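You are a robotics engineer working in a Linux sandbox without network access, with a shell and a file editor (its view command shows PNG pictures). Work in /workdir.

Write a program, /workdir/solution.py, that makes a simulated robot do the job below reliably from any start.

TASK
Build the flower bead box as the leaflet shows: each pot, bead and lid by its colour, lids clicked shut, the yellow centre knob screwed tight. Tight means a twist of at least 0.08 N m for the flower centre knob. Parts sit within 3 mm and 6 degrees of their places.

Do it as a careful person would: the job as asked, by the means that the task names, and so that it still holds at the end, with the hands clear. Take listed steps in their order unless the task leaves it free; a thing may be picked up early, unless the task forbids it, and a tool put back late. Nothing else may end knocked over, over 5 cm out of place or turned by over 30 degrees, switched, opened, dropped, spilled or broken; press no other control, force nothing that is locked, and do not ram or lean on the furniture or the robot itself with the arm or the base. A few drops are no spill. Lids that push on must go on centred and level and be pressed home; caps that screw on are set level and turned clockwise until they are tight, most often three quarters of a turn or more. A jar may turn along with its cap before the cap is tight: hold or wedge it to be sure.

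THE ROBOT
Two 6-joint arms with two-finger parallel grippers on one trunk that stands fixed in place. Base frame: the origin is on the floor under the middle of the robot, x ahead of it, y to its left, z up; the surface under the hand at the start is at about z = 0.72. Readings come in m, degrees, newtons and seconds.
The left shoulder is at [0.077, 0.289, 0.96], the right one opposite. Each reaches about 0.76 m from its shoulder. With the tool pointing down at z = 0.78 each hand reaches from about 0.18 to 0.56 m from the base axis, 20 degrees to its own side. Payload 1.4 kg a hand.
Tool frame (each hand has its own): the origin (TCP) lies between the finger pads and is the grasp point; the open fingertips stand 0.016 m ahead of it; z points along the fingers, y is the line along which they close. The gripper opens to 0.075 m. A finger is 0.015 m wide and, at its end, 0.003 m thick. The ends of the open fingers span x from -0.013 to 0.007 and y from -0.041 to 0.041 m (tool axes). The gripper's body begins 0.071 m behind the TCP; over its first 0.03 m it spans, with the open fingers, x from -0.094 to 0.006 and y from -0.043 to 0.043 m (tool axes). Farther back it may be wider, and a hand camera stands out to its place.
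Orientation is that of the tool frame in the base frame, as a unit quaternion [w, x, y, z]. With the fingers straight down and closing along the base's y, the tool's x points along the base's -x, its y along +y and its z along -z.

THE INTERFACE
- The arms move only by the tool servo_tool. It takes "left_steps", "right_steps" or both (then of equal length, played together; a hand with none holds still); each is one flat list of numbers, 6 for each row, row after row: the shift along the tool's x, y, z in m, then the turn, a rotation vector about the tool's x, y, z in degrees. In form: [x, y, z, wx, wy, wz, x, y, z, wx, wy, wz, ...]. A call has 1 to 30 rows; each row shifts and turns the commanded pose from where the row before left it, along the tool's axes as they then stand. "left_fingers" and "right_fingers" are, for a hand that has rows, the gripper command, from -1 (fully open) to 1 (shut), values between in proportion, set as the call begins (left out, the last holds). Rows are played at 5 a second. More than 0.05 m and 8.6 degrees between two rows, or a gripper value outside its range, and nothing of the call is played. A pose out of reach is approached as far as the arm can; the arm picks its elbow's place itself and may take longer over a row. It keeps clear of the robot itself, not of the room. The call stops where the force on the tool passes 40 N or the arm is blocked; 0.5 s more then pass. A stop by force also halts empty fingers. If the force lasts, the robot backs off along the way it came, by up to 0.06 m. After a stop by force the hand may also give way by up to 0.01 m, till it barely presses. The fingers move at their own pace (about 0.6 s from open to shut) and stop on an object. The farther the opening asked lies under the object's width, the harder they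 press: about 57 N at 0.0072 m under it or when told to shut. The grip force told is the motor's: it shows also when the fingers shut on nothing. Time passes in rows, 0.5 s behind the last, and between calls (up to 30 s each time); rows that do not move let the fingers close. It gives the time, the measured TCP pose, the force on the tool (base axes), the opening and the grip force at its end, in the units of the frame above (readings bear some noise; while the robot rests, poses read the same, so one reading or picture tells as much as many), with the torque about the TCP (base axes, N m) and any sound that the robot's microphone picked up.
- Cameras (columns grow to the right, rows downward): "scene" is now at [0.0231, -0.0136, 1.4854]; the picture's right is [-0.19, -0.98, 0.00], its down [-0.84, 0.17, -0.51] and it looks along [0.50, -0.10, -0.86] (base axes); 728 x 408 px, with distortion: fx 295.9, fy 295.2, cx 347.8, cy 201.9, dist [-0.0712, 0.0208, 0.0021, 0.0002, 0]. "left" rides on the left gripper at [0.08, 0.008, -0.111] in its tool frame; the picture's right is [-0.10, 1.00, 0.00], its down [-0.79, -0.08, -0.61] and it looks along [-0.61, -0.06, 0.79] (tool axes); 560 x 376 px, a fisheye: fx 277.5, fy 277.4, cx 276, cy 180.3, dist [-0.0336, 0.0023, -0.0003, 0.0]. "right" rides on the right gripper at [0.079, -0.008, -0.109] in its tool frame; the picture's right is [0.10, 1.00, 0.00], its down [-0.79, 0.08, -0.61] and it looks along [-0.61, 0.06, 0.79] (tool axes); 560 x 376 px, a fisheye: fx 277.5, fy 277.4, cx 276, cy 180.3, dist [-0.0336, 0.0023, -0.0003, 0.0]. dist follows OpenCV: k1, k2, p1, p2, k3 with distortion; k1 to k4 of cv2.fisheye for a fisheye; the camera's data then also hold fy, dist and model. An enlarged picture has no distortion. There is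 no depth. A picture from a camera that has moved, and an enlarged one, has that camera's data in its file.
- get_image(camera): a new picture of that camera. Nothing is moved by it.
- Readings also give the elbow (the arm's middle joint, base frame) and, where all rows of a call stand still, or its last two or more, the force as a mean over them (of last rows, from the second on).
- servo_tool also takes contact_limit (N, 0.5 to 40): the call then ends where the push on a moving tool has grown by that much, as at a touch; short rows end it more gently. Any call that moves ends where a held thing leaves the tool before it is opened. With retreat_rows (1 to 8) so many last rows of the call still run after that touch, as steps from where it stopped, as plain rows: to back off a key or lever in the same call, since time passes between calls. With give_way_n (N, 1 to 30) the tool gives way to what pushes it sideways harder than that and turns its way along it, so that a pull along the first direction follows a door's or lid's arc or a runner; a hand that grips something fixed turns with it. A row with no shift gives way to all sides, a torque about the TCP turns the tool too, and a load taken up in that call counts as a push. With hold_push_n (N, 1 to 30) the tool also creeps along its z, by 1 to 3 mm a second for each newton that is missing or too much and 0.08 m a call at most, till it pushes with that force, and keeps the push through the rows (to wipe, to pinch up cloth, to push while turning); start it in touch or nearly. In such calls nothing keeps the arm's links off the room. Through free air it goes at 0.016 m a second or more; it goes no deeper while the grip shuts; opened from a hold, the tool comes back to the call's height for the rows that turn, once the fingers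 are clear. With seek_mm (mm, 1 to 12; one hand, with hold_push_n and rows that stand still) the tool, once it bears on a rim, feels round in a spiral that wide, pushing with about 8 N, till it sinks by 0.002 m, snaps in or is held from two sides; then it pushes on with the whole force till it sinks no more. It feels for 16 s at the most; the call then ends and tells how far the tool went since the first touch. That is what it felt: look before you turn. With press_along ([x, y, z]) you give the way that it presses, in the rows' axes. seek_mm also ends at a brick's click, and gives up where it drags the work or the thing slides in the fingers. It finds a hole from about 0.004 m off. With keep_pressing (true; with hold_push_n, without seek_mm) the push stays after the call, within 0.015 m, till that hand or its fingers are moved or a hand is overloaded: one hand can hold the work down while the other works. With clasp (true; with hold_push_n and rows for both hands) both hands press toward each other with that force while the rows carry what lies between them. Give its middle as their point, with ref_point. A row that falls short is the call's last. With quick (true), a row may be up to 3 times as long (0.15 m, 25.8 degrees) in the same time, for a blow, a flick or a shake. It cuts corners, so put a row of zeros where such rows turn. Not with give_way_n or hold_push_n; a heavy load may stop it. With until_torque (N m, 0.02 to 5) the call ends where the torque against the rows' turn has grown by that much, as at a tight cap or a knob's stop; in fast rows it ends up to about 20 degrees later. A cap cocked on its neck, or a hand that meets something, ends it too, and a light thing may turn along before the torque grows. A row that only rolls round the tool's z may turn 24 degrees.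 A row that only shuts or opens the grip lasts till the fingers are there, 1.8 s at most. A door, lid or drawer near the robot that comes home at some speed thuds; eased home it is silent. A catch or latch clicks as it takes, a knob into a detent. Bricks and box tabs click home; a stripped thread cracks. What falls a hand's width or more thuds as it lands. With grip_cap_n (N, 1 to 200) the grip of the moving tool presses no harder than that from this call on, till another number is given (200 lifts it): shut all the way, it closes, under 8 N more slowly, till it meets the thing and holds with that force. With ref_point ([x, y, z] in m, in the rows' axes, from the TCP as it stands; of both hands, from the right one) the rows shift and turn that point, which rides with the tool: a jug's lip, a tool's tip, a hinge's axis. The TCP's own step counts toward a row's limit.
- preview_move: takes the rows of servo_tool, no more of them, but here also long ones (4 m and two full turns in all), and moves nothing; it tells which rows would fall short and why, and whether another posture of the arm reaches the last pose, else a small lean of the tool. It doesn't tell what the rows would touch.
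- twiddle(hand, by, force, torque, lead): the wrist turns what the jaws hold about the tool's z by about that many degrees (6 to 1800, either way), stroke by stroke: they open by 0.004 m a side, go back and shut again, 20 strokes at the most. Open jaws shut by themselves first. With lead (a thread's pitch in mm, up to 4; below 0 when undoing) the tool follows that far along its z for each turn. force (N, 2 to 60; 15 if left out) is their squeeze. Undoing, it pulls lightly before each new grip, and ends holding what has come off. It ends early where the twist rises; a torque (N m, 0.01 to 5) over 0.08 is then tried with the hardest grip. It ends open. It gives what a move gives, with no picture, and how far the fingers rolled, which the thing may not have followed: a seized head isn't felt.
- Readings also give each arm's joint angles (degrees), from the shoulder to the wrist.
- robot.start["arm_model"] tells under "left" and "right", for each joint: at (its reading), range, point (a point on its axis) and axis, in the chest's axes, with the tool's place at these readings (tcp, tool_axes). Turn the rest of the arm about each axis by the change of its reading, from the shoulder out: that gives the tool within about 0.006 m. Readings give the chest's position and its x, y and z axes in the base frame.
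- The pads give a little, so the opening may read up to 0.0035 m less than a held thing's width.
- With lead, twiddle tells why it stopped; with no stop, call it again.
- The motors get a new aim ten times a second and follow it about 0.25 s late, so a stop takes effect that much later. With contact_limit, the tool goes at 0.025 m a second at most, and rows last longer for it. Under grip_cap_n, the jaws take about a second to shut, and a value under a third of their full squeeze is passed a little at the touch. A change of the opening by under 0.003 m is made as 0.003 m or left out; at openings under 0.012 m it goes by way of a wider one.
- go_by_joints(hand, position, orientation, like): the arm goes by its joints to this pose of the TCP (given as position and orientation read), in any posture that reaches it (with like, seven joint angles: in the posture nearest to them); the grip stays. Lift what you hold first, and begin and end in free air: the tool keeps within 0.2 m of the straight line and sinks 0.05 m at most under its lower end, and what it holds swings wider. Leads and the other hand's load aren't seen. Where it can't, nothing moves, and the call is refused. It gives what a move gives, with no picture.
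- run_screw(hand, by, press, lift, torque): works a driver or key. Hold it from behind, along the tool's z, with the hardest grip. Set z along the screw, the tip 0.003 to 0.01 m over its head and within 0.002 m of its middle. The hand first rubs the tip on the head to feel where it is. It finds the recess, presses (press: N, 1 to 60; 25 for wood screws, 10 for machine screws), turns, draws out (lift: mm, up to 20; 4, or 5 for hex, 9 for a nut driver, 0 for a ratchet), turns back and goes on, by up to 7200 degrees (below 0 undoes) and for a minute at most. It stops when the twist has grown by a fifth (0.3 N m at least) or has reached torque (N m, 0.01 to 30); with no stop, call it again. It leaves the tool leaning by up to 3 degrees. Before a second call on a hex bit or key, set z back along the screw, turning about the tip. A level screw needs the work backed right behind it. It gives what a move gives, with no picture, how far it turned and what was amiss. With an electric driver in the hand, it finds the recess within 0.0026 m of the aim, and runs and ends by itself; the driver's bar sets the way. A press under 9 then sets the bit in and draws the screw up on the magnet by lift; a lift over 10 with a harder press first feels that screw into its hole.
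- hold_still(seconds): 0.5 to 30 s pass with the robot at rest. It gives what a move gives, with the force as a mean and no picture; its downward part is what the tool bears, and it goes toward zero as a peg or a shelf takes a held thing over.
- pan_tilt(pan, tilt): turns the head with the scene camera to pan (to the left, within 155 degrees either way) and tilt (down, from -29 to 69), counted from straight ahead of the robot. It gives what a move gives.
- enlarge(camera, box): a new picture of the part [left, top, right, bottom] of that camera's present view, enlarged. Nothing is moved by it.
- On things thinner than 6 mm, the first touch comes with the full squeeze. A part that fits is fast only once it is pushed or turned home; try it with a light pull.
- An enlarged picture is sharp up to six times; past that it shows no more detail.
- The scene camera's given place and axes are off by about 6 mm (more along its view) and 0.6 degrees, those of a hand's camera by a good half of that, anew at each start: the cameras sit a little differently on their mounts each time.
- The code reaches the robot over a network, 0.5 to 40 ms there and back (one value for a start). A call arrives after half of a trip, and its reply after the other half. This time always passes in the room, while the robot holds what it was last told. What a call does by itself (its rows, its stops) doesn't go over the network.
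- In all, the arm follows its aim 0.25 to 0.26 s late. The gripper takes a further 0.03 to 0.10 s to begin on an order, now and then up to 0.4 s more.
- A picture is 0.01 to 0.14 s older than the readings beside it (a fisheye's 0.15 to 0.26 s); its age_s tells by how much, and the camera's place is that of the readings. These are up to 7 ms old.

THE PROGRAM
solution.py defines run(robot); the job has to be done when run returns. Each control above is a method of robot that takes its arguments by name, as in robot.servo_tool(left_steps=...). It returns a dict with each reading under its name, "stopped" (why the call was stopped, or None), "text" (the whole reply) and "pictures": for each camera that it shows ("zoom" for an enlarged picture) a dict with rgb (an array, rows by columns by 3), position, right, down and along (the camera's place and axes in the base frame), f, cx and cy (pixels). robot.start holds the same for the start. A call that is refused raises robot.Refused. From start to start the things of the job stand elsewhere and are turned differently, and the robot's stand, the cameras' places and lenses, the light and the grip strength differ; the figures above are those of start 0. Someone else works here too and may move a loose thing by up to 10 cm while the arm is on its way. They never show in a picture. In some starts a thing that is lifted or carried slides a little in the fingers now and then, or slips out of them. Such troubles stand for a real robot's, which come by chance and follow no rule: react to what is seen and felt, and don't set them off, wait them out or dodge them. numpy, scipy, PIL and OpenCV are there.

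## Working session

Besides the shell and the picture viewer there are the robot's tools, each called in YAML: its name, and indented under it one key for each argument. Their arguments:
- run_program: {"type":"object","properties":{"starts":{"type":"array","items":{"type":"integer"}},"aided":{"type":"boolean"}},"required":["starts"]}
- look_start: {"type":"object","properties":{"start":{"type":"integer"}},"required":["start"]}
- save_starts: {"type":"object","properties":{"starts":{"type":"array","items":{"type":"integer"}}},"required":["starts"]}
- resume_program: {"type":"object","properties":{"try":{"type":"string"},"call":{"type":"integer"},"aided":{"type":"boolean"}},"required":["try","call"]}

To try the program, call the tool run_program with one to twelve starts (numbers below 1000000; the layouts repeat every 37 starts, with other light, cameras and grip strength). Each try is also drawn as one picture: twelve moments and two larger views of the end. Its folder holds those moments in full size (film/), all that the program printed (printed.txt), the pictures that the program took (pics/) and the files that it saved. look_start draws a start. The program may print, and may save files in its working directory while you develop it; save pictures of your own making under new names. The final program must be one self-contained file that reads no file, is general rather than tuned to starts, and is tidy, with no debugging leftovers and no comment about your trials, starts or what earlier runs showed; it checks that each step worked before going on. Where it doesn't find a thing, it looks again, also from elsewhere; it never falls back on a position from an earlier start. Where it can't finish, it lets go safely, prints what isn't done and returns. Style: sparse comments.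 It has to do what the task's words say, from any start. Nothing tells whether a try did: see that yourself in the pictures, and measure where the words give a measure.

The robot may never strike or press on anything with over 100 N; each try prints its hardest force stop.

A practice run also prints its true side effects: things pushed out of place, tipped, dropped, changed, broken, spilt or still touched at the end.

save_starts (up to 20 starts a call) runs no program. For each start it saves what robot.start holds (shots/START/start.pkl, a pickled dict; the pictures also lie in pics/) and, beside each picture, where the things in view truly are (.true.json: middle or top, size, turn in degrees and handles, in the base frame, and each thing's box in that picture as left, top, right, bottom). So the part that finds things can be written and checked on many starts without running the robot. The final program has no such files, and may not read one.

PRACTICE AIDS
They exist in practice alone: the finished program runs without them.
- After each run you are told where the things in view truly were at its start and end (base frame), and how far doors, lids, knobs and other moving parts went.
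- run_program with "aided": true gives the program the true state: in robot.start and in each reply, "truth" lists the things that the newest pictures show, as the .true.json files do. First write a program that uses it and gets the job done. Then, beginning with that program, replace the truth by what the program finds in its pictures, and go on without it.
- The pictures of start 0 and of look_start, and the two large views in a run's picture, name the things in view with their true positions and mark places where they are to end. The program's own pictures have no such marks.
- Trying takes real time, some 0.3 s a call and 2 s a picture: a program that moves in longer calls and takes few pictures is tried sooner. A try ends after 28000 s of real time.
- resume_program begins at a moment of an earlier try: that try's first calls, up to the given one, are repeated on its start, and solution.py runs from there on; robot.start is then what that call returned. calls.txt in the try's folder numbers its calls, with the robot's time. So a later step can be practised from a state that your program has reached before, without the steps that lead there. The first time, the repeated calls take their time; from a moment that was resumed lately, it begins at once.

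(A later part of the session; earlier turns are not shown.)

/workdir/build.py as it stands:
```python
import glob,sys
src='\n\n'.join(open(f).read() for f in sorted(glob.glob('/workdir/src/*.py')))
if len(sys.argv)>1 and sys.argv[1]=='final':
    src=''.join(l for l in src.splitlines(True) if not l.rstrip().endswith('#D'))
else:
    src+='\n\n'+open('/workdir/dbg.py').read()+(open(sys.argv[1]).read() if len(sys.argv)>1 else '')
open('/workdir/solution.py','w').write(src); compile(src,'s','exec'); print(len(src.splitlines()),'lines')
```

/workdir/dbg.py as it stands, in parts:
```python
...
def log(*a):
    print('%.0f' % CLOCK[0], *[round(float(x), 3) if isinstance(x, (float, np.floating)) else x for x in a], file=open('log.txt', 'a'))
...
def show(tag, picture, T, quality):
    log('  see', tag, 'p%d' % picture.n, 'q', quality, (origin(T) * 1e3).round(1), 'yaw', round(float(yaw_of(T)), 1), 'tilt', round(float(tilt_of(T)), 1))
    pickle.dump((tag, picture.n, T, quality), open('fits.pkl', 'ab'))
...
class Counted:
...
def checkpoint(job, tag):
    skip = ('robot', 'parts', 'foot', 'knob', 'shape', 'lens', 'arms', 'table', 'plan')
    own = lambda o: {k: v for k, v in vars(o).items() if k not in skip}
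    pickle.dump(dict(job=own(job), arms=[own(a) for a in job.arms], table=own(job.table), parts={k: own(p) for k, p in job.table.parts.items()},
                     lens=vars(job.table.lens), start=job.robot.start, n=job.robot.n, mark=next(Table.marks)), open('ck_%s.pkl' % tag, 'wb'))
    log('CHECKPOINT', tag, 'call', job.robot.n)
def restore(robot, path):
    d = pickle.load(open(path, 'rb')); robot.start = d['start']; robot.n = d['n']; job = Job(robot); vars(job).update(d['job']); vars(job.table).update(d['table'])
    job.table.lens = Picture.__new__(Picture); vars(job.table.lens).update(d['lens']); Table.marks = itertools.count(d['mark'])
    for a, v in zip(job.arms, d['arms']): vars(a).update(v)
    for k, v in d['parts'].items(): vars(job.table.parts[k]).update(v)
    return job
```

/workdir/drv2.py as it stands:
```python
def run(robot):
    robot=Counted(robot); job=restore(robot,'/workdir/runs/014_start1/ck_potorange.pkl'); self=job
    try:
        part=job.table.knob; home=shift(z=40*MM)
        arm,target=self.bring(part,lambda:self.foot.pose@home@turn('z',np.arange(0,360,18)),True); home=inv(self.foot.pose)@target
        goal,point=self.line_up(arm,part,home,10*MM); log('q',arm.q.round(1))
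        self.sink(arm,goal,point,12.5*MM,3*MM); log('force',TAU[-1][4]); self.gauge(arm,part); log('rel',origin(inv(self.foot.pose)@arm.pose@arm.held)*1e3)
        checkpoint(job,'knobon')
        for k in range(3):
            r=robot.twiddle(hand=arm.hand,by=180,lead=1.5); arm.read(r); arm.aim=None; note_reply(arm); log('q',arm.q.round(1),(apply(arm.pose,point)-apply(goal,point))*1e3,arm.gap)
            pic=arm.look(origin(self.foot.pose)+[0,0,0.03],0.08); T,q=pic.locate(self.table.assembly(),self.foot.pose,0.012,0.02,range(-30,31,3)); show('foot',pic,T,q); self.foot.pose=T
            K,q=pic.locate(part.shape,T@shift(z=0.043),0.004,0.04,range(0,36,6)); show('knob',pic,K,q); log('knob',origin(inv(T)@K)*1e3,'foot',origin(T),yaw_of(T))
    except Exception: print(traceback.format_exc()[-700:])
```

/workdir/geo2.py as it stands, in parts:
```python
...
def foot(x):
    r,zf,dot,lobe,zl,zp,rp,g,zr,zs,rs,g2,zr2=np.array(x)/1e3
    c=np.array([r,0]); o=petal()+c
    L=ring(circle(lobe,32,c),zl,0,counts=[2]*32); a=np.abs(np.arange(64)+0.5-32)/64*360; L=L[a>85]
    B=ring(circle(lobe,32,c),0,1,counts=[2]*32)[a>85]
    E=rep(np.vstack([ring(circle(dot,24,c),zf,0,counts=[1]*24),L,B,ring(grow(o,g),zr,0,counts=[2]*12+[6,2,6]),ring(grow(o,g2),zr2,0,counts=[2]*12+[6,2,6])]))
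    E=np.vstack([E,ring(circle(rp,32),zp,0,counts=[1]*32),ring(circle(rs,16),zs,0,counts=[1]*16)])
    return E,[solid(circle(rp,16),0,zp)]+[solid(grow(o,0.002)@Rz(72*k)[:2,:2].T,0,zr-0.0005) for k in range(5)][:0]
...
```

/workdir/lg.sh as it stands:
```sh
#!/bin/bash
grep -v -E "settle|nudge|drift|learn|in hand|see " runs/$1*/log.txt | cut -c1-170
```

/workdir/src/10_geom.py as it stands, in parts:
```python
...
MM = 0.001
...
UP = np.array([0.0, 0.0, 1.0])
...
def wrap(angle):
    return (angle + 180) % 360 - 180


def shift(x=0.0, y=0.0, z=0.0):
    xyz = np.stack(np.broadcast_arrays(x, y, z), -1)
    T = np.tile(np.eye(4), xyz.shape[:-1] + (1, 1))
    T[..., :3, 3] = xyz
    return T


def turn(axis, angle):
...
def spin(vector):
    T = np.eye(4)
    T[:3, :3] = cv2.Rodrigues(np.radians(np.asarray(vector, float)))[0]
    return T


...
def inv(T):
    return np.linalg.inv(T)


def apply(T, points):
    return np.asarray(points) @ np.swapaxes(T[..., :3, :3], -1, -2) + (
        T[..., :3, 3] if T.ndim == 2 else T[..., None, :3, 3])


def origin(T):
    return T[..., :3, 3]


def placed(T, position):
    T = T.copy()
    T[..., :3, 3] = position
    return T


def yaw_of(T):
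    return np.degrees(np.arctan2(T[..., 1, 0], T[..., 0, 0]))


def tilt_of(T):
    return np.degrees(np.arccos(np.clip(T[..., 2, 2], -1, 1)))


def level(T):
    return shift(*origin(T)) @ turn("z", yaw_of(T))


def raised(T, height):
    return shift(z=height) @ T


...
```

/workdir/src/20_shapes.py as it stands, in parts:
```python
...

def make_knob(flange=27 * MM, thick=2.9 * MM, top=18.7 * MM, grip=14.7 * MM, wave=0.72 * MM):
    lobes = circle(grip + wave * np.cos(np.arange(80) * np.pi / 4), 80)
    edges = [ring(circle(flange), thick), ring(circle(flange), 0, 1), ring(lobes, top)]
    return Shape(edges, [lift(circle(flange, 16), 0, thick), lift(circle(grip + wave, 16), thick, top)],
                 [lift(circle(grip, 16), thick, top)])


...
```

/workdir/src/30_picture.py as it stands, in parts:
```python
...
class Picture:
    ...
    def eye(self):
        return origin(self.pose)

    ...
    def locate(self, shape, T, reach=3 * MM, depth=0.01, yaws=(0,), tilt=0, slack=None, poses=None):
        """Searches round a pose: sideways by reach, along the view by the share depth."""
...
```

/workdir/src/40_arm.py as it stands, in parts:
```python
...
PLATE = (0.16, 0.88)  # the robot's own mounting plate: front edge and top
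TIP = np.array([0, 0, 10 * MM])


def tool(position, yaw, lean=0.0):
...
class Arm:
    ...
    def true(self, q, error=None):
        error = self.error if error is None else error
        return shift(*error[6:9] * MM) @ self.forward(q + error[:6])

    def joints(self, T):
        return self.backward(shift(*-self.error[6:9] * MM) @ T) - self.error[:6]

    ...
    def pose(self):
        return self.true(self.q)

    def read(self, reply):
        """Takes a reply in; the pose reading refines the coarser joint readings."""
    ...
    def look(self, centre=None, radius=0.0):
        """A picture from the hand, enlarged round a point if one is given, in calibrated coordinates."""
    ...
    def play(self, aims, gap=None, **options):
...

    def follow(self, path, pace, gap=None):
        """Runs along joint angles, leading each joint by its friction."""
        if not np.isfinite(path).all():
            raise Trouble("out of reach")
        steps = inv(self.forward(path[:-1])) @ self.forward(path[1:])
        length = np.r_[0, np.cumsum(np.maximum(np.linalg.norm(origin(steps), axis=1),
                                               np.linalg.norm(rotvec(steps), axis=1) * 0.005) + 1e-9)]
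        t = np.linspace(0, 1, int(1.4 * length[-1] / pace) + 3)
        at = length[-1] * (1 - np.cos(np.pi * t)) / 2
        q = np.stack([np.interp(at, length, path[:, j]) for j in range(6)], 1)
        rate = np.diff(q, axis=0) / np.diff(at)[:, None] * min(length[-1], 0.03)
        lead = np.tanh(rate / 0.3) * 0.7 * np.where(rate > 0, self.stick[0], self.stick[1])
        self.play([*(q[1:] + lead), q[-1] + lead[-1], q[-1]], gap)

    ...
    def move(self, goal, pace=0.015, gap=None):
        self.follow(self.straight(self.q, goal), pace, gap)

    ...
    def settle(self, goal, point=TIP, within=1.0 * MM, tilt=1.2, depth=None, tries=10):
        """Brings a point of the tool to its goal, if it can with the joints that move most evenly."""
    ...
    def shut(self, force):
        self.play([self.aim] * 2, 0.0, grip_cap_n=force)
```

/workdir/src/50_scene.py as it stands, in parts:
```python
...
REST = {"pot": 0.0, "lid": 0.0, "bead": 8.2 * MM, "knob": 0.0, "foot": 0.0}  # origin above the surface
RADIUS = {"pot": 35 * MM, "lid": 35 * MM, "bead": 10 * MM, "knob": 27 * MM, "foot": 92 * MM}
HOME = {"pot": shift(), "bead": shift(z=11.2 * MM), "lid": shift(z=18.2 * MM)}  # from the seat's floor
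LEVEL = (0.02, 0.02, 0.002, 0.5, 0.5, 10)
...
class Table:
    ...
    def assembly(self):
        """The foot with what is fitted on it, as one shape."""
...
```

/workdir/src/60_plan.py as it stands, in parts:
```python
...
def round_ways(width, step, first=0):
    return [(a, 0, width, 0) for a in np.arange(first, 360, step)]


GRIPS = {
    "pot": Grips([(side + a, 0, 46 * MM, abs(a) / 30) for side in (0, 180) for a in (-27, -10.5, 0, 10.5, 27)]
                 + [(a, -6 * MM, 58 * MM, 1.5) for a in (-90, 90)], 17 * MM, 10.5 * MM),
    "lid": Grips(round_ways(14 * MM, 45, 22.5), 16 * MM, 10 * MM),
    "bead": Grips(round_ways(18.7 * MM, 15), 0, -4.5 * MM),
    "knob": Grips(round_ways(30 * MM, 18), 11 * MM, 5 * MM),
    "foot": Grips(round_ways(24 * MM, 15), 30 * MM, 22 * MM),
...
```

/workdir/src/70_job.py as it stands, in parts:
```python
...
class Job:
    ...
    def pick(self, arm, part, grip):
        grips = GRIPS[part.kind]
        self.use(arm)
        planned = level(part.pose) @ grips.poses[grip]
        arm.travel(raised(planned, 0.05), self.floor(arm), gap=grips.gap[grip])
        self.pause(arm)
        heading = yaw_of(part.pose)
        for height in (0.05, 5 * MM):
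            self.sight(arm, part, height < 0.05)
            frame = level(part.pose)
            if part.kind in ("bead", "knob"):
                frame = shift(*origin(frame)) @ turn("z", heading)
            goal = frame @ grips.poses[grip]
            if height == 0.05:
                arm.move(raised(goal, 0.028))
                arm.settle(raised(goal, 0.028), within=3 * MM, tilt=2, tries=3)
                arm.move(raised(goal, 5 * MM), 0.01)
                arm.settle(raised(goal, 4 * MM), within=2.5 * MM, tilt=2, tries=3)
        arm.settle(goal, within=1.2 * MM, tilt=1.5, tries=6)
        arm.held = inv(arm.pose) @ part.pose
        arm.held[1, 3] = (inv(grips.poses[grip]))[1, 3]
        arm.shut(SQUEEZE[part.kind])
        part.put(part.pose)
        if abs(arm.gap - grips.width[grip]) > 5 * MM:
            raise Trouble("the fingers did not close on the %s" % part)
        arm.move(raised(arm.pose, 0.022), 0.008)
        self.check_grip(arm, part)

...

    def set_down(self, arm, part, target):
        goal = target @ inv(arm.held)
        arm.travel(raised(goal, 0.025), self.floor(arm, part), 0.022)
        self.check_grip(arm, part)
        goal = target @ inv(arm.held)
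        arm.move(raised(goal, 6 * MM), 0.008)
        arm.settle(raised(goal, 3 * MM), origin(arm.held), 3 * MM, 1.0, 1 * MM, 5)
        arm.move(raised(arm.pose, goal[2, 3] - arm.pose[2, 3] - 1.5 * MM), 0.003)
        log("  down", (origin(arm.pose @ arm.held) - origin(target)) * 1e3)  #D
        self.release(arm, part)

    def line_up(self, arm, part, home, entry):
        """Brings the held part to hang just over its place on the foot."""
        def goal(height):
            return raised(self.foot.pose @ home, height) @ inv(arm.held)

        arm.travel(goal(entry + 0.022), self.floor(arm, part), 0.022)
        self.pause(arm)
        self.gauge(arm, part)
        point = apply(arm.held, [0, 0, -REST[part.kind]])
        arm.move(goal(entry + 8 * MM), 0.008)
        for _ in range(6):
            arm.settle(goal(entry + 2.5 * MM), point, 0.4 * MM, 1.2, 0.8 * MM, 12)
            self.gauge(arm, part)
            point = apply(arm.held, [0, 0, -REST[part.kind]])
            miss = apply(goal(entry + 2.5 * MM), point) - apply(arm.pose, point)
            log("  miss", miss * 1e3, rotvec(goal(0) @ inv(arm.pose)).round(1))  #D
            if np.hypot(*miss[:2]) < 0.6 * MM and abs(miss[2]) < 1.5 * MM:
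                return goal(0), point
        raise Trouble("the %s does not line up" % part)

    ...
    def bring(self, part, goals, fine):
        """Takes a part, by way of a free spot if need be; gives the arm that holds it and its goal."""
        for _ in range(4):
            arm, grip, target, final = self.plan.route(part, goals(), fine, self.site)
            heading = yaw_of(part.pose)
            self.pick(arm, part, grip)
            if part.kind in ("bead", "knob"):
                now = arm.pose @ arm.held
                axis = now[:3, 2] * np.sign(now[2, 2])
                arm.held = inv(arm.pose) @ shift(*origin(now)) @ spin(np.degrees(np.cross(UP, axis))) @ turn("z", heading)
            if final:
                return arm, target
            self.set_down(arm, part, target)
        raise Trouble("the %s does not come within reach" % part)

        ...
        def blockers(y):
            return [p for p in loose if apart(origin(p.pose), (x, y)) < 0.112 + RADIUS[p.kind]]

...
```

View /workdir/m.png

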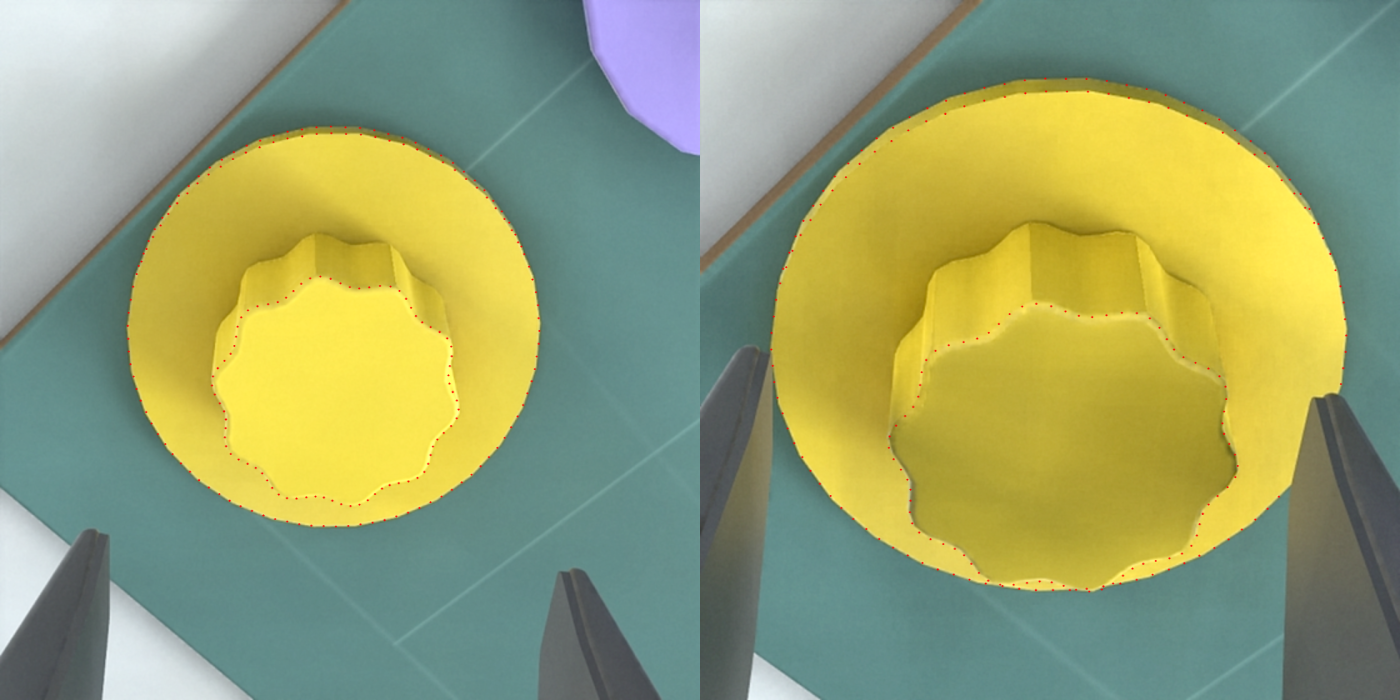

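```bash
cd /workdir; python3 - <<'EOF'
p='src/20_shapes.py'; s=open(p).read()
s=s.replace("flange=27 * MM, thick=2.9 * MM, top=18.7 * MM, grip=14.7 * MM, wave=0.72 * MM","flange=27.8 * MM, thick=2.85 * MM, top=18 * MM, grip=15 * MM, wave=0.8 * MM")
open(p,'w').write(s)
p='src/50_scene.py'; s=open(p).read()
s=s.replace('"knob": 27 * MM','"knob": 28 * MM')
s=s.replace('''HOME = {''','''REPEAT = {"pot": 360, "lid": 360, "bead": 0.01, "knob": 36, "foot": 360}  # looks the same after this turn
HOME = {''')
open(p,'w').write(s)
p='src/60_plan.py'; s=open(p).read()
s=s.replace("round_ways(30 * MM, 18)","round_ways(30 * MM, 36)")
open(p,'w').write(s)
p='src/70_job.py'; s=open(p).read()
s=s.replace('''            frame = level(part.pose)
            if part.kind in ("bead", "knob"):
                frame = shift(*origin(frame)) @ turn("z", heading)
            goal = frame @ grips.poses[grip]
''','''            step = REPEAT[part.kind]
            yaw = heading + (yaw_of(part.pose) - heading + step / 2) % step - step / 2
            goal = shift(*origin(part.pose)) @ turn("z", yaw) @ grips.poses[grip]
''')
s=s.replace('''            heading = yaw_of(part.pose)
            self.pick(arm, part, grip)
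            if part.kind in ("bead", "knob"):
                now = arm.pose @ arm.held
                axis = now[:3, 2] * np.sign(now[2, 2])
                arm.held = inv(arm.pose) @ shift(*origin(now)) @ spin(np.degrees(np.cross(UP, axis))) @ turn("z", heading)
''','''            self.pick(arm, part, grip)
            arm.grip = GRIPS[part.kind].poses[grip]
''')
s=s.replace('''    def set_down(self, arm, part, target):
        goal = target @ inv(arm.held)
''','''    def carrying(self, arm, part, target):
        """The tool pose that puts the held part at a pose; a round part may be turned."""
        if part.kind in ("bead", "knob"):
            held = arm.held @ turn("x", 180 * ((arm.grip @ arm.held)[2, 2] < 0))
            return target @ turn("z", yaw_of(arm.grip) - yaw_of(inv(held))) @ inv(held)
        return target @ inv(arm.held)

    def set_down(self, arm, part, target):
        goal = self.carrying(arm, part, target)
''')
s=s.replace('''        goal = target @ inv(arm.held)
        arm.move(raised(goal, 6 * MM), 0.008)''','''        goal = self.carrying(arm, part, target)
        arm.move(raised(goal, 6 * MM), 0.008)''')
s=s.replace("return raised(self.foot.pose @ home, height) @ inv(arm.held)","return self.carrying(arm, part, raised(self.foot.pose @ home, height))")
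s=s.replace("for _ in range(6):\n            arm.settle(goal(entry + 2.5 * MM), point, 0.4 * MM, 1.2, 0.8 * MM, 12)","for _ in range(6):\n            arm.settle(goal(entry + 2.5 * MM), point, 0.5 * MM, 1.2, 1.0 * MM, 8)")
s=s.replace("np.hypot(*miss[:2]) < 0.6 * MM and abs(miss[2]) < 1.5 * MM","np.hypot(*miss[:2]) < 0.75 * MM and abs(miss[2]) < 2 * MM")
open(p,'w').write(s)
EOF
sed -i "s/np.arange(0,360,18)/np.arange(0,360,12)/" drv2.py; python3 build.py drv2.py
```

```text
1356 lines
```

resume_program:
  try: "014_start1"
  call: 336

```text
start 1: the program ran to its end; ended at 612 s after 42 calls; force stops 0; side effects: flower heart is still touched; picture: runs/018_start1/film.png
truly, at the start (base frame, m): flower box foot middle [0.476, -0.03, 0.751], turned -90.0 degrees; round bead middle [0.411, 0.165, 0.734], turned -31.0 degrees; petal pot middle [0.4, 0.253, 0.738], turned -120.0 degrees; petal pot middle [0.485, 0.296, 0.738], turned -50.0 degrees; round bead middle [0.395, -0.195, 0.734], turned -90.0 degrees; round bead middle [0.299, -0.174, 0.728], turned 2.0 degrees; petal pot middle [0.489, 0.212, 0.738], turned -105.0 degrees; petal pot middle [0.489, 0.123, 0.738], turned -70.0 degrees; round bead middle [0.296, 0.132, 0.728], turned -16.0 degrees; petal pot middle [0.411, 0.386, 0.738], turned -122.0 degrees; round bead middle [0.233, 0.157, 0.728], turned 60.0 degrees; petal lid middle [0.399, -0.257, 0.738], turned -75.0 degrees; petal lid middle [0.475, -0.349, 0.738], turned 104.0 degrees; petal lid middle [0.489, -0.184, 0.738], turned -100.0 degrees; petal lid middle [0.49, -0.273, 0.738], turned -65.0 degrees; petal lid middle [0.377, -0.358, 0.738], turned -91.0 degrees
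truly, at the end (base frame, m): flower box foot middle [0.43, -0.014, 0.751], turned -90.0 degrees; round bead middle [0.411, 0.165, 0.734], turned -31.0 degrees; petal pot middle [0.44, -0.064, 0.749], turned -162.0 degrees; petal pot middle [0.44, 0.037, 0.749], turned -18.0 degrees; round bead middle [0.395, -0.195, 0.734], turned -90.0 degrees; round bead middle [0.299, -0.174, 0.728], turned 2.0 degrees; petal pot middle [0.477, -0.013, 0.749], turned -90.0 degrees; petal pot middle [0.382, 0.018, 0.749], turned 54.0 degrees; round bead middle [0.296, 0.132, 0.728], turned -16.0 degrees; petal pot middle [0.382, -0.044, 0.749], turned 126.0 degrees; round bead middle [0.233, 0.157, 0.728], turned 60.0 degrees; petal lid middle [0.399, -0.257, 0.738], turned -75.0 degrees; petal lid middle [0.475, -0.349, 0.738], turned 104.0 degrees; petal lid middle [0.489, -0.184, 0.738], turned -100.0 degrees; petal lid middle [0.49, -0.273, 0.738], turned -65.0 degrees; flower centre knob middle [0.424, -0.014, 0.782], turned -52.0 degrees
```

```bash
cd /workdir; grep -v -E "settle|nudge|drift|learn" runs/018*/log.txt | cut -c1-350
```

```text
0 route yellow knob 0.002 right grip 288.0 0.0 [ 0.4184 -0.0172  0.7672] 10.624 True
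494   see yellow knob p1 q 0.893 [ 380.4 -430.4  726.5] yaw 3.9 tilt 1.2
498   see yellow knob p2 q 0.937 [ 385.8 -431.1  726. ] yaw 4.7 tilt 0.9
506   see held yellow knob p3 q 0.906 [ 383.4 -430.1  744.6] yaw 4.8 tilt 1.0
506   in hand moved [ 0.7905 -1.5108  0.246 ] [-0.3 -0.3  0.2] gap 30.6
515   see held yellow knob p4 q 0.839 [419.  -17.6 801.3] yaw 10.2 tilt 0.3
515   in hand moved [-0.057  -0.0881 -0.0338] [-0.1 -0.2 -0. ] gap 30.6
515   see foot p4 q 0.875 [418.  -11.5 726. ] yaw 0.6 tilt 0.5
522   see held yellow knob p5 q 0.884 [417.6 -10.9 777.6] yaw 12.6 tilt 0.4
522   in hand moved [0.2014 0.1394 0.0235] [-0.   0.  -0.2] gap 30.6
522   see foot p5 q 0.809 [418.  -11.1 726.1] yaw 0.6 tilt 0.5
522   miss [0.1323 0.1292 1.0287] [-0.1 -0.5 -0.1]
522 q [31.8 51.  73.5 56.2 86.7 91.6]
533   sunk [-0.0259  0.0109  7.672 ]
533 force [-4.7  -2.9   1.6   0.02 -0.28  0.  ]
533   see held yellow knob p6 q 0.893 [418.  -11.  773.9] yaw 12.8 tilt 0.2
533   in hand moved [ 0.2018 -0.2899  0.14  ] [-0.4 -0.7  0.1] gap 30.6
533   see foot p6 q 0.857 [418.5 -11.7 725.5] yaw 0.5 tilt 0.5
533 rel [-0.3362  0.3576 48.4382]
533 CHECKPOINT knobon call 372
568    REPLY fingers rolled: 12.0 | strokes: 3 | stopped: the arm has no room for the strokes
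568 q [ 32.1  47.7  81.1  51.8  84.8 117.5] [-1.1515  3.187   7.2845] 0.031
568   see foot p7 q 0.789 [417.8 -11.9 725.5] yaw 0.7 tilt 0.2
568   see knob p7 q 0.837 [417.9 -10.9 774.2] yaw 1.4 tilt 0.4
568 knob [ 0.1102  0.7657 48.6413] foot [ 0.4178 -0.0119  0.7255] 0.698
594    REPLY fingers rolled: 3.0 | strokes: 3 | stopped: the arm has no room for the strokes
594 q [ 32.   50.   77.   55.1  82.6 117.3] [-1.5775 10.2869  7.4497] 0.031
594   see foot p8 q 0.791 [418.5 -13.8 725.8] yaw 1.3 tilt 0.3
594   see knob p8 q 0.876 [418.6 -12.7 774.5] yaw 21.5 tilt 0.1
594 knob [ 0.1436  0.8186 48.6345] foot [ 0.4185 -0.0138  0.7258] 1.309
612    REPLY fingers rolled: 0.0 | strokes: 0 | stopped: the grip shut on nothing
612 q [ 32.9  51.4  74.6  54.9  79.5 113.1] [-5.1758 30.0309 10.977 ] 0.0
612   see foot p9 q 0.84 [419.3 -14.  725.3] yaw 1.6 tilt 0.2
612   see knob p9 q 0.809 [419.1 -12.9 774.2] yaw 7.8 tilt 0.2
612 knob [-0.143   0.9499 48.9195] foot [ 0.4193 -0.014   0.7253] 1.573
```

```bash
cd /workdir; python3 - <<'EOF'
p='src/40_arm.py'; s=open(p).read()
s=s.replace('''TIP = np.array([0, 0, 10 * MM])
''','''TIP = np.array([0, 0, 10 * MM])
STIFFNESS = np.array([80, 80, 80, 20, 9, 9])  # of the joints, in N m per radian
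''')
s=s.replace('''    def follow(self, path, pace, gap=None):
        """Runs along joint angles, leading each joint by its friction."""''','''    def bearing(self, q, force):
        """What to add to the joints' aims so that the fingertips press straight down."""
        z = apply(self.true(np.asarray(q)[..., None, :] + np.vstack([np.zeros(6), np.eye(6) * 0.01])), [TIP])[..., 0, 2]
        return np.degrees(force * (z[..., :1] - z[..., 1:]) / np.radians(0.01) / STIFFNESS)

    def follow(self, path, pace, gap=None, push=0.0, **options):
        """Runs along joint angles, leading each joint by its friction."""''')
s=s.replace('''        self.play([*(q[1:] + lead), q[-1] + lead[-1], q[-1]], gap)''','''        q = q + self.bearing(q, push)
        self.play([*(q[1:] + lead), q[-1] + lead[-1], q[-1]], gap, **options)''')
open(p,'w').write(s)
EOF
cat > drv2.py <<'EOF'
def run(robot):
    robot=Counted(robot); job=restore(robot,'/workdir/runs/018_start1/ck_knobon.pkl'); self=job
    try:
        part=job.table.knob; arm=job.arms[1]; K=arm.pose@arm.held; G=GRIPS['knob']; grip=G.poses[(G.yaw==0)&(G.lean==0)][0]
        def see(K):
            pic=arm.look(origin(K),0.075); pic.blockers+=[b@inv(K) for b in part.shape.bodies]
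            T,q=pic.locate(self.table.assembly(),self.foot.pose,0.010,0.015,range(-24,7,3)); show('foot',pic,T,q); self.foot.pose=T; pic.blockers=pic.blockers[:3]
            K,q=pic.locate(part.shape,placed(T,origin(T@shift(z=(inv(T)@K)[2,3]))),0.003,0.02,range(0,36,6)); show('knob',pic,K,q); log('KNOB',origin(inv(T)@K)*1e3,tilt_of(inv(T)@K),'foot',origin(T),yaw_of(T)); return K
        def arc(centre,a,b): return arm.joints(shift(*centre)@turn('z',np.linspace(a,b,int(abs(a-b)/3)+2))@grip)
        ahead=np.degrees(np.arctan2(*(origin(K)-arm.base)[1::-1]))
        for stroke in range(9):
            arm.play([arm.q],0.052); now=yaw_of(arm.pose@inv(grip)); now=ahead+wrap(now-ahead)
            arm.follow(np.vstack([arm.q,arc(origin(K)+[0,0,0.006],now,ahead+80)]),0.04); K=see(K); f0=yaw_of(self.foot.pose)
            a=ahead+80; a=a+(yaw_of(K)-a+18)%36-18; goal=shift(*origin(K))@turn('z',a)@grip
            arm.move(raised(goal,0.002)); arm.settle(goal,within=1.0*MM,tilt=1.2,tries=6); arm.shut(20); log('gap',arm.gap)
            for k in range(4):
                arm.follow(arc(origin(K),a-40*k,a-40*k-40),0.04,push=3.0); log('  turn',arm.q[5].round(1),TAU[-1][2].round(1),TAU[-1][4],(origin(arm.pose@inv(grip))-origin(K))*1e3,arm.gap)
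            K=see(K); checkpoint(job,'stroke%d'%stroke)
            if abs(wrap(yaw_of(self.foot.pose)-f0))>8: break
    except Exception: print(traceback.format_exc()[-700:])
EOF
python3 build.py drv2.py
```

```text
1370 lines
```

resume_program:
  try: "018_start1"
  call: 372

```text
start 1: the program ran to its end; ended at 797 s after 130 calls; force stops 0; side effects: flower heart is still touched; picture: runs/019_start1/film.png
truly, at the start (base frame, m): flower box foot middle [0.476, -0.03, 0.751], turned -90.0 degrees; round bead middle [0.411, 0.165, 0.734], turned -31.0 degrees; petal pot middle [0.4, 0.253, 0.738], turned -120.0 degrees; petal pot middle [0.485, 0.296, 0.738], turned -50.0 degrees; round bead middle [0.395, -0.195, 0.734], turned -90.0 degrees; round bead middle [0.299, -0.174, 0.728], turned 2.0 degrees; petal pot middle [0.489, 0.212, 0.738], turned -105.0 degrees; petal pot middle [0.489, 0.123, 0.738], turned -70.0 degrees; round bead middle [0.296, 0.132, 0.728], turned -16.0 degrees; petal pot middle [0.411, 0.386, 0.738], turned -122.0 degrees; round bead middle [0.233, 0.157, 0.728], turned 60.0 degrees; petal lid middle [0.399, -0.257, 0.738], turned -75.0 degrees; petal lid middle [0.475, -0.349, 0.738], turned 104.0 degrees; petal lid middle [0.489, -0.184, 0.738], turned -100.0 degrees; petal lid middle [0.49, -0.273, 0.738], turned -65.0 degrees; petal lid middle [0.377, -0.358, 0.738], turned -91.0 degrees
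truly, at the end (base frame, m): flower box foot middle [0.429, -0.012, 0.751], turned -91.0 degrees; round bead middle [0.411, 0.165, 0.734], turned -31.0 degrees; petal pot middle [0.439, -0.062, 0.749], turned -163.0 degrees; petal pot middle [0.441, 0.039, 0.749], turned -19.0 degrees; round bead middle [0.395, -0.195, 0.734], turned -90.0 degrees; round bead middle [0.299, -0.174, 0.728], turned 2.0 degrees; petal pot middle [0.477, -0.013, 0.749], turned -91.0 degrees; petal pot middle [0.382, 0.02, 0.749], turned 53.0 degrees; round bead middle [0.296, 0.132, 0.728], turned -16.0 degrees; petal pot middle [0.381, -0.041, 0.749], turned 125.0 degrees; round bead middle [0.233, 0.157, 0.728], turned 60.0 degrees; petal lid middle [0.399, -0.257, 0.738], turned -75.0 degrees; petal lid middle [0.475, -0.349, 0.738], turned 104.0 degrees; petal lid middle [0.489, -0.184, 0.738], turned -100.0 degrees; petal lid middle [0.49, -0.273, 0.738], turned -65.0 degrees; petal lid middle [0.377, -0.358, 0.738], turned -91.0 degrees
```

```bash
cd /workdir; ./lg.sh 019 | cut -c1-150
```

```text
544 KNOB [ 0.7976 -0.8179 48.3601] 0.569 foot [ 0.4184 -0.0132  0.7274] 0.514
555 gap 0.031
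557   turn -41.8 [ 0.   1.4 -0.5  0.3 -0.2  0.8] [-2.3  -3.4   1.5  -0.07  0.2   0.07] [-0.6349 -0.1435 -0.7984] 0.031
560   turn -4.8 [-0.   1.4 -0.7  0.3  0.2  0.7] [ 4.7   3.    3.1  -0.01  0.09  0.05] [-1.1807 -0.4361 -1.3893] 0.031
562   turn 32.3 [-0.1  0.8  0.3 -0.2  0.6  0.4] [ 2.1   1.3   2.8   0.11 -0.13  0.07] [-1.5129  0.1771 -1.7415] 0.031
565   turn 70.1 [-0.2  1.  -0.1  0.6  0.9  0.5] [-3.   -1.8   1.4   0.04 -0.09  0.05] [-1.6719  0.8143 -2.4515] 0.031
565 KNOB [-0.5508  0.157  47.9228] 0.623 foot [ 0.4185 -0.0137  0.7257] 0.167
565 CHECKPOINT stroke0 call 388
575 KNOB [ 0.7274 -0.8442 47.8706] 0.422 foot [ 0.4184 -0.0132  0.7273] 0.573
582 gap 0.031
584   turn -27.5 [-0.   1.   0.  -0.3 -0.3  0.7] [-10.2   -7.2    0.2    0.05  -0.06   0.09] [-1.0391 -1.0113 -1.1585] 0.031
587   turn 9.3 [-0.1  1.1 -0.3  0.   0.3  0.5] [ 7.3   5.7   4.3   0.03 -0.05  0.05] [-1.45   -0.3385 -1.7784] 0.031
589   turn 46.4 [-0.2  0.7  0.3 -0.1  0.7  0.5] [ 2.7   2.6   3.1   0.09 -0.1   0.03] [-1.97    0.5096 -2.48  ] 0.031
592   turn 84.9 [-0.2  0.7  0.4  0.4  0.9  0.6] [ 0.3   0.8   1.7  -0.02 -0.09  0.04] [-1.4793  1.4348 -2.8996] 0.031
592 KNOB [-0.371   0.3915 47.4215] 0.131 foot [ 0.4188 -0.0135  0.7253] 0.191
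592 CHECKPOINT stroke1 call 400
603 KNOB [ 0.7228 -0.8299 47.3961] 0.392 foot [ 0.4183 -0.013   0.727 ] 0.467
612 gap 0.031
615   turn -46.6 [ 0.1  1.   0.3 -0.5 -0.7  0.8] [2.3  2.2  3.5  0.01 0.08 0.05] [-0.0587 -1.9613  0.101 ] 0.031
617   turn -9.4 [-0.1  1.2 -0.1 -0.5 -0.2  0.5] [-5.8  -5.    2.6   0.04 -0.02  0.08] [-1.9002 -1.5367 -0.2142] 0.031
620   turn 27.2 [-0.1  0.5  1.1 -1.2  0.6  0.6] [ 1.4   1.    2.9   0.16 -0.12  0.04] [-2.3596 -0.4662 -0.4269] 0.031
622   turn 64.6 [-0.2  0.3  1.3 -0.8  1.1  0.9] [ 0.5  -0.2   2.2   0.22 -0.21  0.07] [-2.2183  1.4422 -1.2531] 0.031
622 KNOB [-0.5525  0.0628 46.8133] 0.468 foot [ 0.4188 -0.0137  0.7255] 0.06
622 CHECKPOINT stroke2 call 415
632 KNOB [ 0.707  -0.8167 46.8286] 0.433 foot [ 0.4183 -0.013   0.7274] 0.504
640 gap 0.031
642   turn -32.9 [ 0.1  1.  -0.1 -0.1 -0.2  0.7] [-6.   -5.6   0.6  -0.01 -0.03  0.09] [-0.7107 -1.1229 -1.6985] 0.031
645   turn 3.8 [-0.1  1.1 -0.2 -0.1  0.1  0.7] [-1.4  -1.6   0.7   0.02  0.02  0.09] [-1.4429 -0.6054 -1.8177] 0.031
647   turn 40.9 [-0.2  0.8  0.2 -0.1  0.5  0.6] [ 3.2   1.5   2.3   0.05 -0.09  0.09] [-1.5978  0.0972 -2.3138] 0.031
650   turn 79.0 [-0.3  0.4  0.7  0.1  0.7  0.8] [ 0.6   1.8   2.3   0.16 -0.2   0.04] [-1.3396  1.0799 -3.3116] 0.031
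650 KNOB [-0.4856  0.3041 46.4623] 0.466 foot [ 0.4189 -0.0137  0.7253] 0.151
650 CHECKPOINT stroke3 call 428
661 KNOB [ 0.6955 -0.8158 46.3244] 0.595 foot [ 0.4182 -0.0132  0.7274] 0.454
672 gap 0.031
674   turn -53.8 [-0.1  1.   0.2 -0.  -0.9  0.8] [-3.5  -2.4   2.4  -0.13  0.05  0.07] [-0.0073 -0.0124 -0.7226] 0.031
677   turn -16.5 [-0.1  1.3 -0.4  0.2 -0.2  0.6] [-0.8  -0.3   2.3  -0.07  0.13  0.06] [-0.6314 -0.0737 -1.0647] 0.031
679   turn 20.1 [-0.1  0.5  1.  -0.7  0.4  0.8] [ 8.    5.9   4.4  -0.01 -0.06  0.08] [-0.8878  0.0829 -1.3728] 0.031
682   turn 57.8 [-0.2  0.7  0.7 -0.2  0.7  0.5] [ 8.9   6.8   4.4  -0.09  0.01  0.07] [-1.0034  0.4468 -1.8003] 0.031
682 KNOB [-0.789   0.028  46.1287] 0.558 foot [ 0.4182 -0.0135  0.7255] 0.167
682 CHECKPOINT stroke4 call 444
692 KNOB [ 0.6747 -0.9171 45.9161] 0.35 foot [ 0.4181 -0.0134  0.7274] 0.442
700 gap 0.031
703   turn -40.1 [ 0.   1.2 -0.3  0.  -0.4  0.7] [ 1.9   1.5   2.4  -0.07  0.14  0.04] [-0.8494 -1.0859 -1.134 ] 0.031
705   turn -3.1 [-0.1  1.   0.  -0.4  0.1  0.6] [-5.2  -3.9   0.2   0.06  0.05  0.05] [-1.9811 -1.0762 -1.3609] 0.031
708   turn 33.6 [-0.2  0.8  0.3 -0.3  0.8  0.7] [-0.1   0.    2.8   0.07 -0.07  0.05] [-2.5819  0.2552 -1.8677] 0.031
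710   turn 71.7 [-0.2  0.6  0.4  0.1  1.2  0.6] [ 3.7   2.4   3.5   0.04 -0.12  0.06] [-2.0514  1.5733 -2.451 ] 0.031
710 KNOB [-0.7096  0.2178 45.5548] 0.684 foot [ 0.4187 -0.014   0.7253] 0.139
710 CHECKPOINT stroke5 call 459
721 KNOB [ 0.6361 -0.8769 45.3701] 0.404 foot [ 0.4183 -0.0133  0.7272] 0.462
728 gap 0.031
731   turn -27.1 [ 0.   1.2 -0.2 -0.  -0.   0.7] [-8.6  -6.    1.1  -0.05  0.01  0.07] [-0.8237 -0.193  -0.5261] 0.031
733   turn 9.5 [ 0.   0.5  1.  -0.9  0.5  0.7] [ 6.9   5.8   4.    0.06 -0.04  0.07] [-1.0582 -0.0446 -0.8437] 0.031
736   turn 46.5 [-0.   0.7  0.6 -0.3  1.   0.8] [ 6.1   5.    3.3   0.07 -0.11  0.06] [-1.1287  0.2657 -1.4066] 0.031
738   turn 85.4 [-0.1  0.6  0.6  0.2  1.1  0.6] [ 5.    3.6   2.9  -0.04 -0.11  0.07] [-0.9941  1.1661 -1.9673] 0.031
738 KNOB [-0.4241  0.4394 44.9816] 0.282 foot [ 0.4189 -0.0136  0.7252] 0.23
738 CHECKPOINT stroke6 call 472
749 KNOB [ 0.6029 -0.8872 44.9093] 0.356 foot [ 0.4178 -0.0133  0.7268] 0.445
760 gap 0.031
763   turn -46.0 [-0.   1.2 -0.4  0.4 -0.4  0.9] [-6.1  -4.2   0.   -0.12  0.05  0.07] [-0.2289 -0.0114 -1.4946] 0.031
766   turn -8.7 [-0.1  1.3 -0.6  0.6  0.   0.6] [-0.5   0.7   2.7  -0.02 -0.01  0.09] [-0.4113  0.2538 -1.9598] 0.031
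768   turn 28.0 [-0.1  0.6  0.5 -0.2  0.5  0.5] [-3.8  -1.6   2.4   0.01 -0.04  0.07] [-0.5859  0.2067 -2.2444] 0.031
771   turn 65.7 [-0.   0.9 -0.1  0.6  0.8  0.6] [ 0.4   0.6   1.6  -0.01 -0.03  0.08] [-0.5759  0.0015 -2.9573] 0.031
771 KNOB [-0.7609  0.1057 44.5542] 0.495 foot [ 0.4179 -0.0139  0.7252] 0.152
771 CHECKPOINT stroke7 call 489
781 KNOB [ 0.5586 -0.9423 44.4572] 0.365 foot [ 0.4179 -0.0129  0.727 ] 0.445
787 gap 0.031
790   turn -38.8 [ 0.1  1.4 -0.7  0.6 -0.   0.9] [-4.9  -2.6   1.1   0.02 -0.02  0.07] [-0.3108  0.3561 -1.2904] 0.031
792   turn -1.7 [ 0.   1.4 -0.8  0.6  0.2  0.6] [-8.3  -4.7   0.4   0.05 -0.06  0.08] [-0.1779 -0.1377 -1.64  ] 0.031
795   turn 35.1 [0.  0.8 0.3 0.  0.7 0.6] [-0.5   0.8   2.6   0.05 -0.11  0.08] [-0.2607 -0.1658 -1.9788] 0.031
797   turn 73.1 [0.  0.5 0.7 0.  0.8 0.7] [ 2.8   2.9   3.   -0.01 -0.03  0.09] [-0.231  -0.2448 -2.6159] 0.031
797 KNOB [-0.6547  0.2596 44.0855] 0.919 foot [ 0.4183 -0.0138  0.7251] 0.185
797 CHECKPOINT stroke8 call 502
```

```bash
cd /workdir; cat > drv2.py <<'EOF'
def run(robot):
    robot=Counted(robot); job=restore(robot,'/workdir/runs/019_start1/ck_stroke8.pkl'); self=job
    try:
        part=job.table.knob; arm=job.arms[1]; K=job.foot.pose@shift(z=0.044); G=GRIPS['knob']; grip=G.poses[(G.yaw==0)&(G.lean==0)][0]
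        def see(K):
            pic=arm.look(origin(K),0.075); pic.blockers+=[b@inv(K) for b in part.shape.bodies]
            T,q=pic.locate(self.table.assembly(),self.foot.pose,0.010,0.015,range(-36,7,3)); show('foot',pic,T,q); self.foot.pose=T; pic.blockers=pic.blockers[:3]
            K,q=pic.locate(part.shape,placed(T,origin(T@shift(z=(inv(T)@K)[2,3]))),0.003,0.02,range(0,36,6)); show('knob',pic,K,q); log('KNOB',origin(inv(T)@K)*1e3,yaw_of(inv(T)@K)%36,'foot',origin(T),yaw_of(T)); return K
        def arc(centre,a,b): return arm.joints(shift(*centre)@turn('z',np.linspace(a,b,int(abs(a-b)/3)+2))@grip)
        ahead=np.degrees(np.arctan2(*(origin(K)-arm.base)[1::-1])); done=False
        for stroke in range(14):
            arm.play([arm.q],0.05); now=yaw_of(arm.pose@inv(grip)); now=ahead+wrap(now-ahead)
            arm.follow(np.vstack([arm.q,arc(origin(K)+[0,0,0.003],now,ahead+90)]),0.045); K=see(K); f0=yaw_of(self.foot.pose); z=(inv(self.foot.pose)@K)[2,3]
            a=ahead+90; a=a+(yaw_of(K)-a+18)%36-18; goal=shift(*origin(K))@turn('z',a)@grip
            arm.move(raised(goal,0.001)); log('off',(origin(arm.pose@inv(grip))-origin(K))*1e3); arm.settle(goal,within=2.0*MM,tilt=2,tries=3); arm.shut(20)
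            n=1 if z>0.0412 else 9
            if n>1: checkpoint(job,'fine%d'%stroke)
            for k in range(n):
                arm.follow(arc(origin(K),a-180/n*k,a-180/n*(k+1)),0.045,push=3.0); log('  turn',arm.q[5].round(1),TAU[-1][2].round(1),TAU[-1][4],(origin(arm.pose@inv(grip))-origin(K))*1e3,arm.gap*1e3)
                if TAU[-1][4][5]>0.15: done=True; break
            if done: K=see(K); checkpoint(job,'tight'); break
    except Exception: print(traceback.format_exc()[-700:])
EOF
python3 build.py drv2.py
```

```text
1372 lines
```

resume_program:
  try: "019_start1"
  call: 502

```text
start 1: the program ran to its end; ended at 933 s after 52 calls; force stops 0; side effects: flower heart is still touched; picture: runs/020_start1/film.png
truly, at the start (base frame, m): flower box foot middle [0.476, -0.03, 0.751], turned -90.0 degrees; round bead middle [0.411, 0.165, 0.734], turned -31.0 degrees; petal pot middle [0.4, 0.253, 0.738], turned -120.0 degrees; petal pot middle [0.485, 0.296, 0.738], turned -50.0 degrees; round bead middle [0.395, -0.195, 0.734], turned -90.0 degrees; round bead middle [0.299, -0.174, 0.728], turned 2.0 degrees; petal pot middle [0.489, 0.212, 0.738], turned -105.0 degrees; petal pot middle [0.489, 0.123, 0.738], turned -70.0 degrees; round bead middle [0.296, 0.132, 0.728], turned -16.0 degrees; petal pot middle [0.411, 0.386, 0.738], turned -122.0 degrees; round bead middle [0.233, 0.157, 0.728], turned 60.0 degrees; petal lid middle [0.399, -0.257, 0.738], turned -75.0 degrees; petal lid middle [0.475, -0.349, 0.738], turned 104.0 degrees; petal lid middle [0.489, -0.184, 0.738], turned -100.0 degrees; petal lid middle [0.49, -0.273, 0.738], turned -65.0 degrees; petal lid middle [0.377, -0.358, 0.738], turned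 -91.0 degrees
truly, at the end (base frame, m): flower box foot middle [0.429, -0.013, 0.751], turned -97.0 degrees; round bead middle [0.411, 0.165, 0.734], turned -31.0 degrees; petal pot middle [0.434, -0.064, 0.749], turned -169.0 degrees; petal pot middle [0.446, 0.036, 0.749], turned -25.0 degrees; round bead middle [0.395, -0.195, 0.734], turned -90.0 degrees; round bead middle [0.299, -0.174, 0.728], turned 2.0 degrees; petal pot middle [0.477, -0.019, 0.749], turned -97.0 degrees; petal pot middle [0.385, 0.024, 0.749], turned 47.0 degrees; round bead middle [0.296, 0.132, 0.728], turned -16.0 degrees; petal pot middle [0.377, -0.037, 0.749], turned 119.0 degrees; round bead middle [0.233, 0.157, 0.728], turned 60.0 degrees; petal lid middle [0.399, -0.257, 0.738], turned -75.0 degrees; petal lid middle [0.475, -0.349, 0.738], turned 104.0 degrees; petal lid middle [0.489, -0.184, 0.738], turned -100.0 degrees; petal lid middle [0.49, -0.273, 0.738], turned -65.0 degrees; petal lid middle [0.377, -0.358, 0.738], turned -91.0 degrees
```

```bash
cd /workdir; ./lg.sh 020 | cut -c1-150
```

```text
808 KNOB [ 0.6462 -0.8556 43.9797] 15.943 foot [ 0.4176 -0.0127  0.7268] 0.526
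810 off [ 0.0955 -4.6985 -0.2869]
824   turn 87.3 [0.  0.9 0.1 0.5 1.  0.4] [ 2.1   1.9   2.7  -0.02  0.    0.03] [-0.5422 -0.2106 -2.1363] 30.7
835 KNOB [ 0.5871 -0.8083 43.3664] 23.314 foot [ 0.4179 -0.0131  0.7268] 0.422
837 off [ 0.2007 -6.0631 -1.8941]
851   turn 79.8 [0.1 0.5 0.5 0.2 1.1 0.6] [ 4.8   2.7   2.5   0.06 -0.14  0.06] [-0.6603 -0.1025 -3.3027] 30.8
861 KNOB [ 0.5571 -0.8251 42.8116] 26.825 foot [ 0.418  -0.0131  0.7268] 0.402
864 off [ 0.9675 -3.827  -2.1116]
878   turn 76.5 [ 0.1  0.3  1.  -0.3  1.   0.5] [ 2.6   1.7   2.4   0.11 -0.1   0.01] [-0.4977 -0.5836 -2.9095] 30.8
888 KNOB [ 0.5153 -0.8167 42.2525] 29.54 foot [ 0.4179 -0.0133  0.727 ] 0.495
891 off [ 0.0521 -3.8597 -2.2663]
905   turn 73.7 [-0.1  0.8  0.6 -0.1  1.1  0.5] [-2.   -0.2   1.7   0.   -0.05  0.07] [-1.3814  0.5248 -1.1175] 30.8
915 KNOB [ 0.5246 -0.7954 41.6666] 31.156 foot [ 0.4179 -0.0132  0.7268] 0.401
918 off [ 0.8384 -3.1254 -1.6771]
933   turn 70.6 [-0.1  0.5  0.7  0.2  0.7  2.1] [ 4.2   3.4   2.8   0.03 -0.09  0.23] [-0.6076 -0.2879 -3.0276] 31.2
933 KNOB [-0.8762  0.1426 41.6478] 12.77 foot [ 0.4181 -0.0138  0.7252] -6.025
933 CHECKPOINT tight call 554
```

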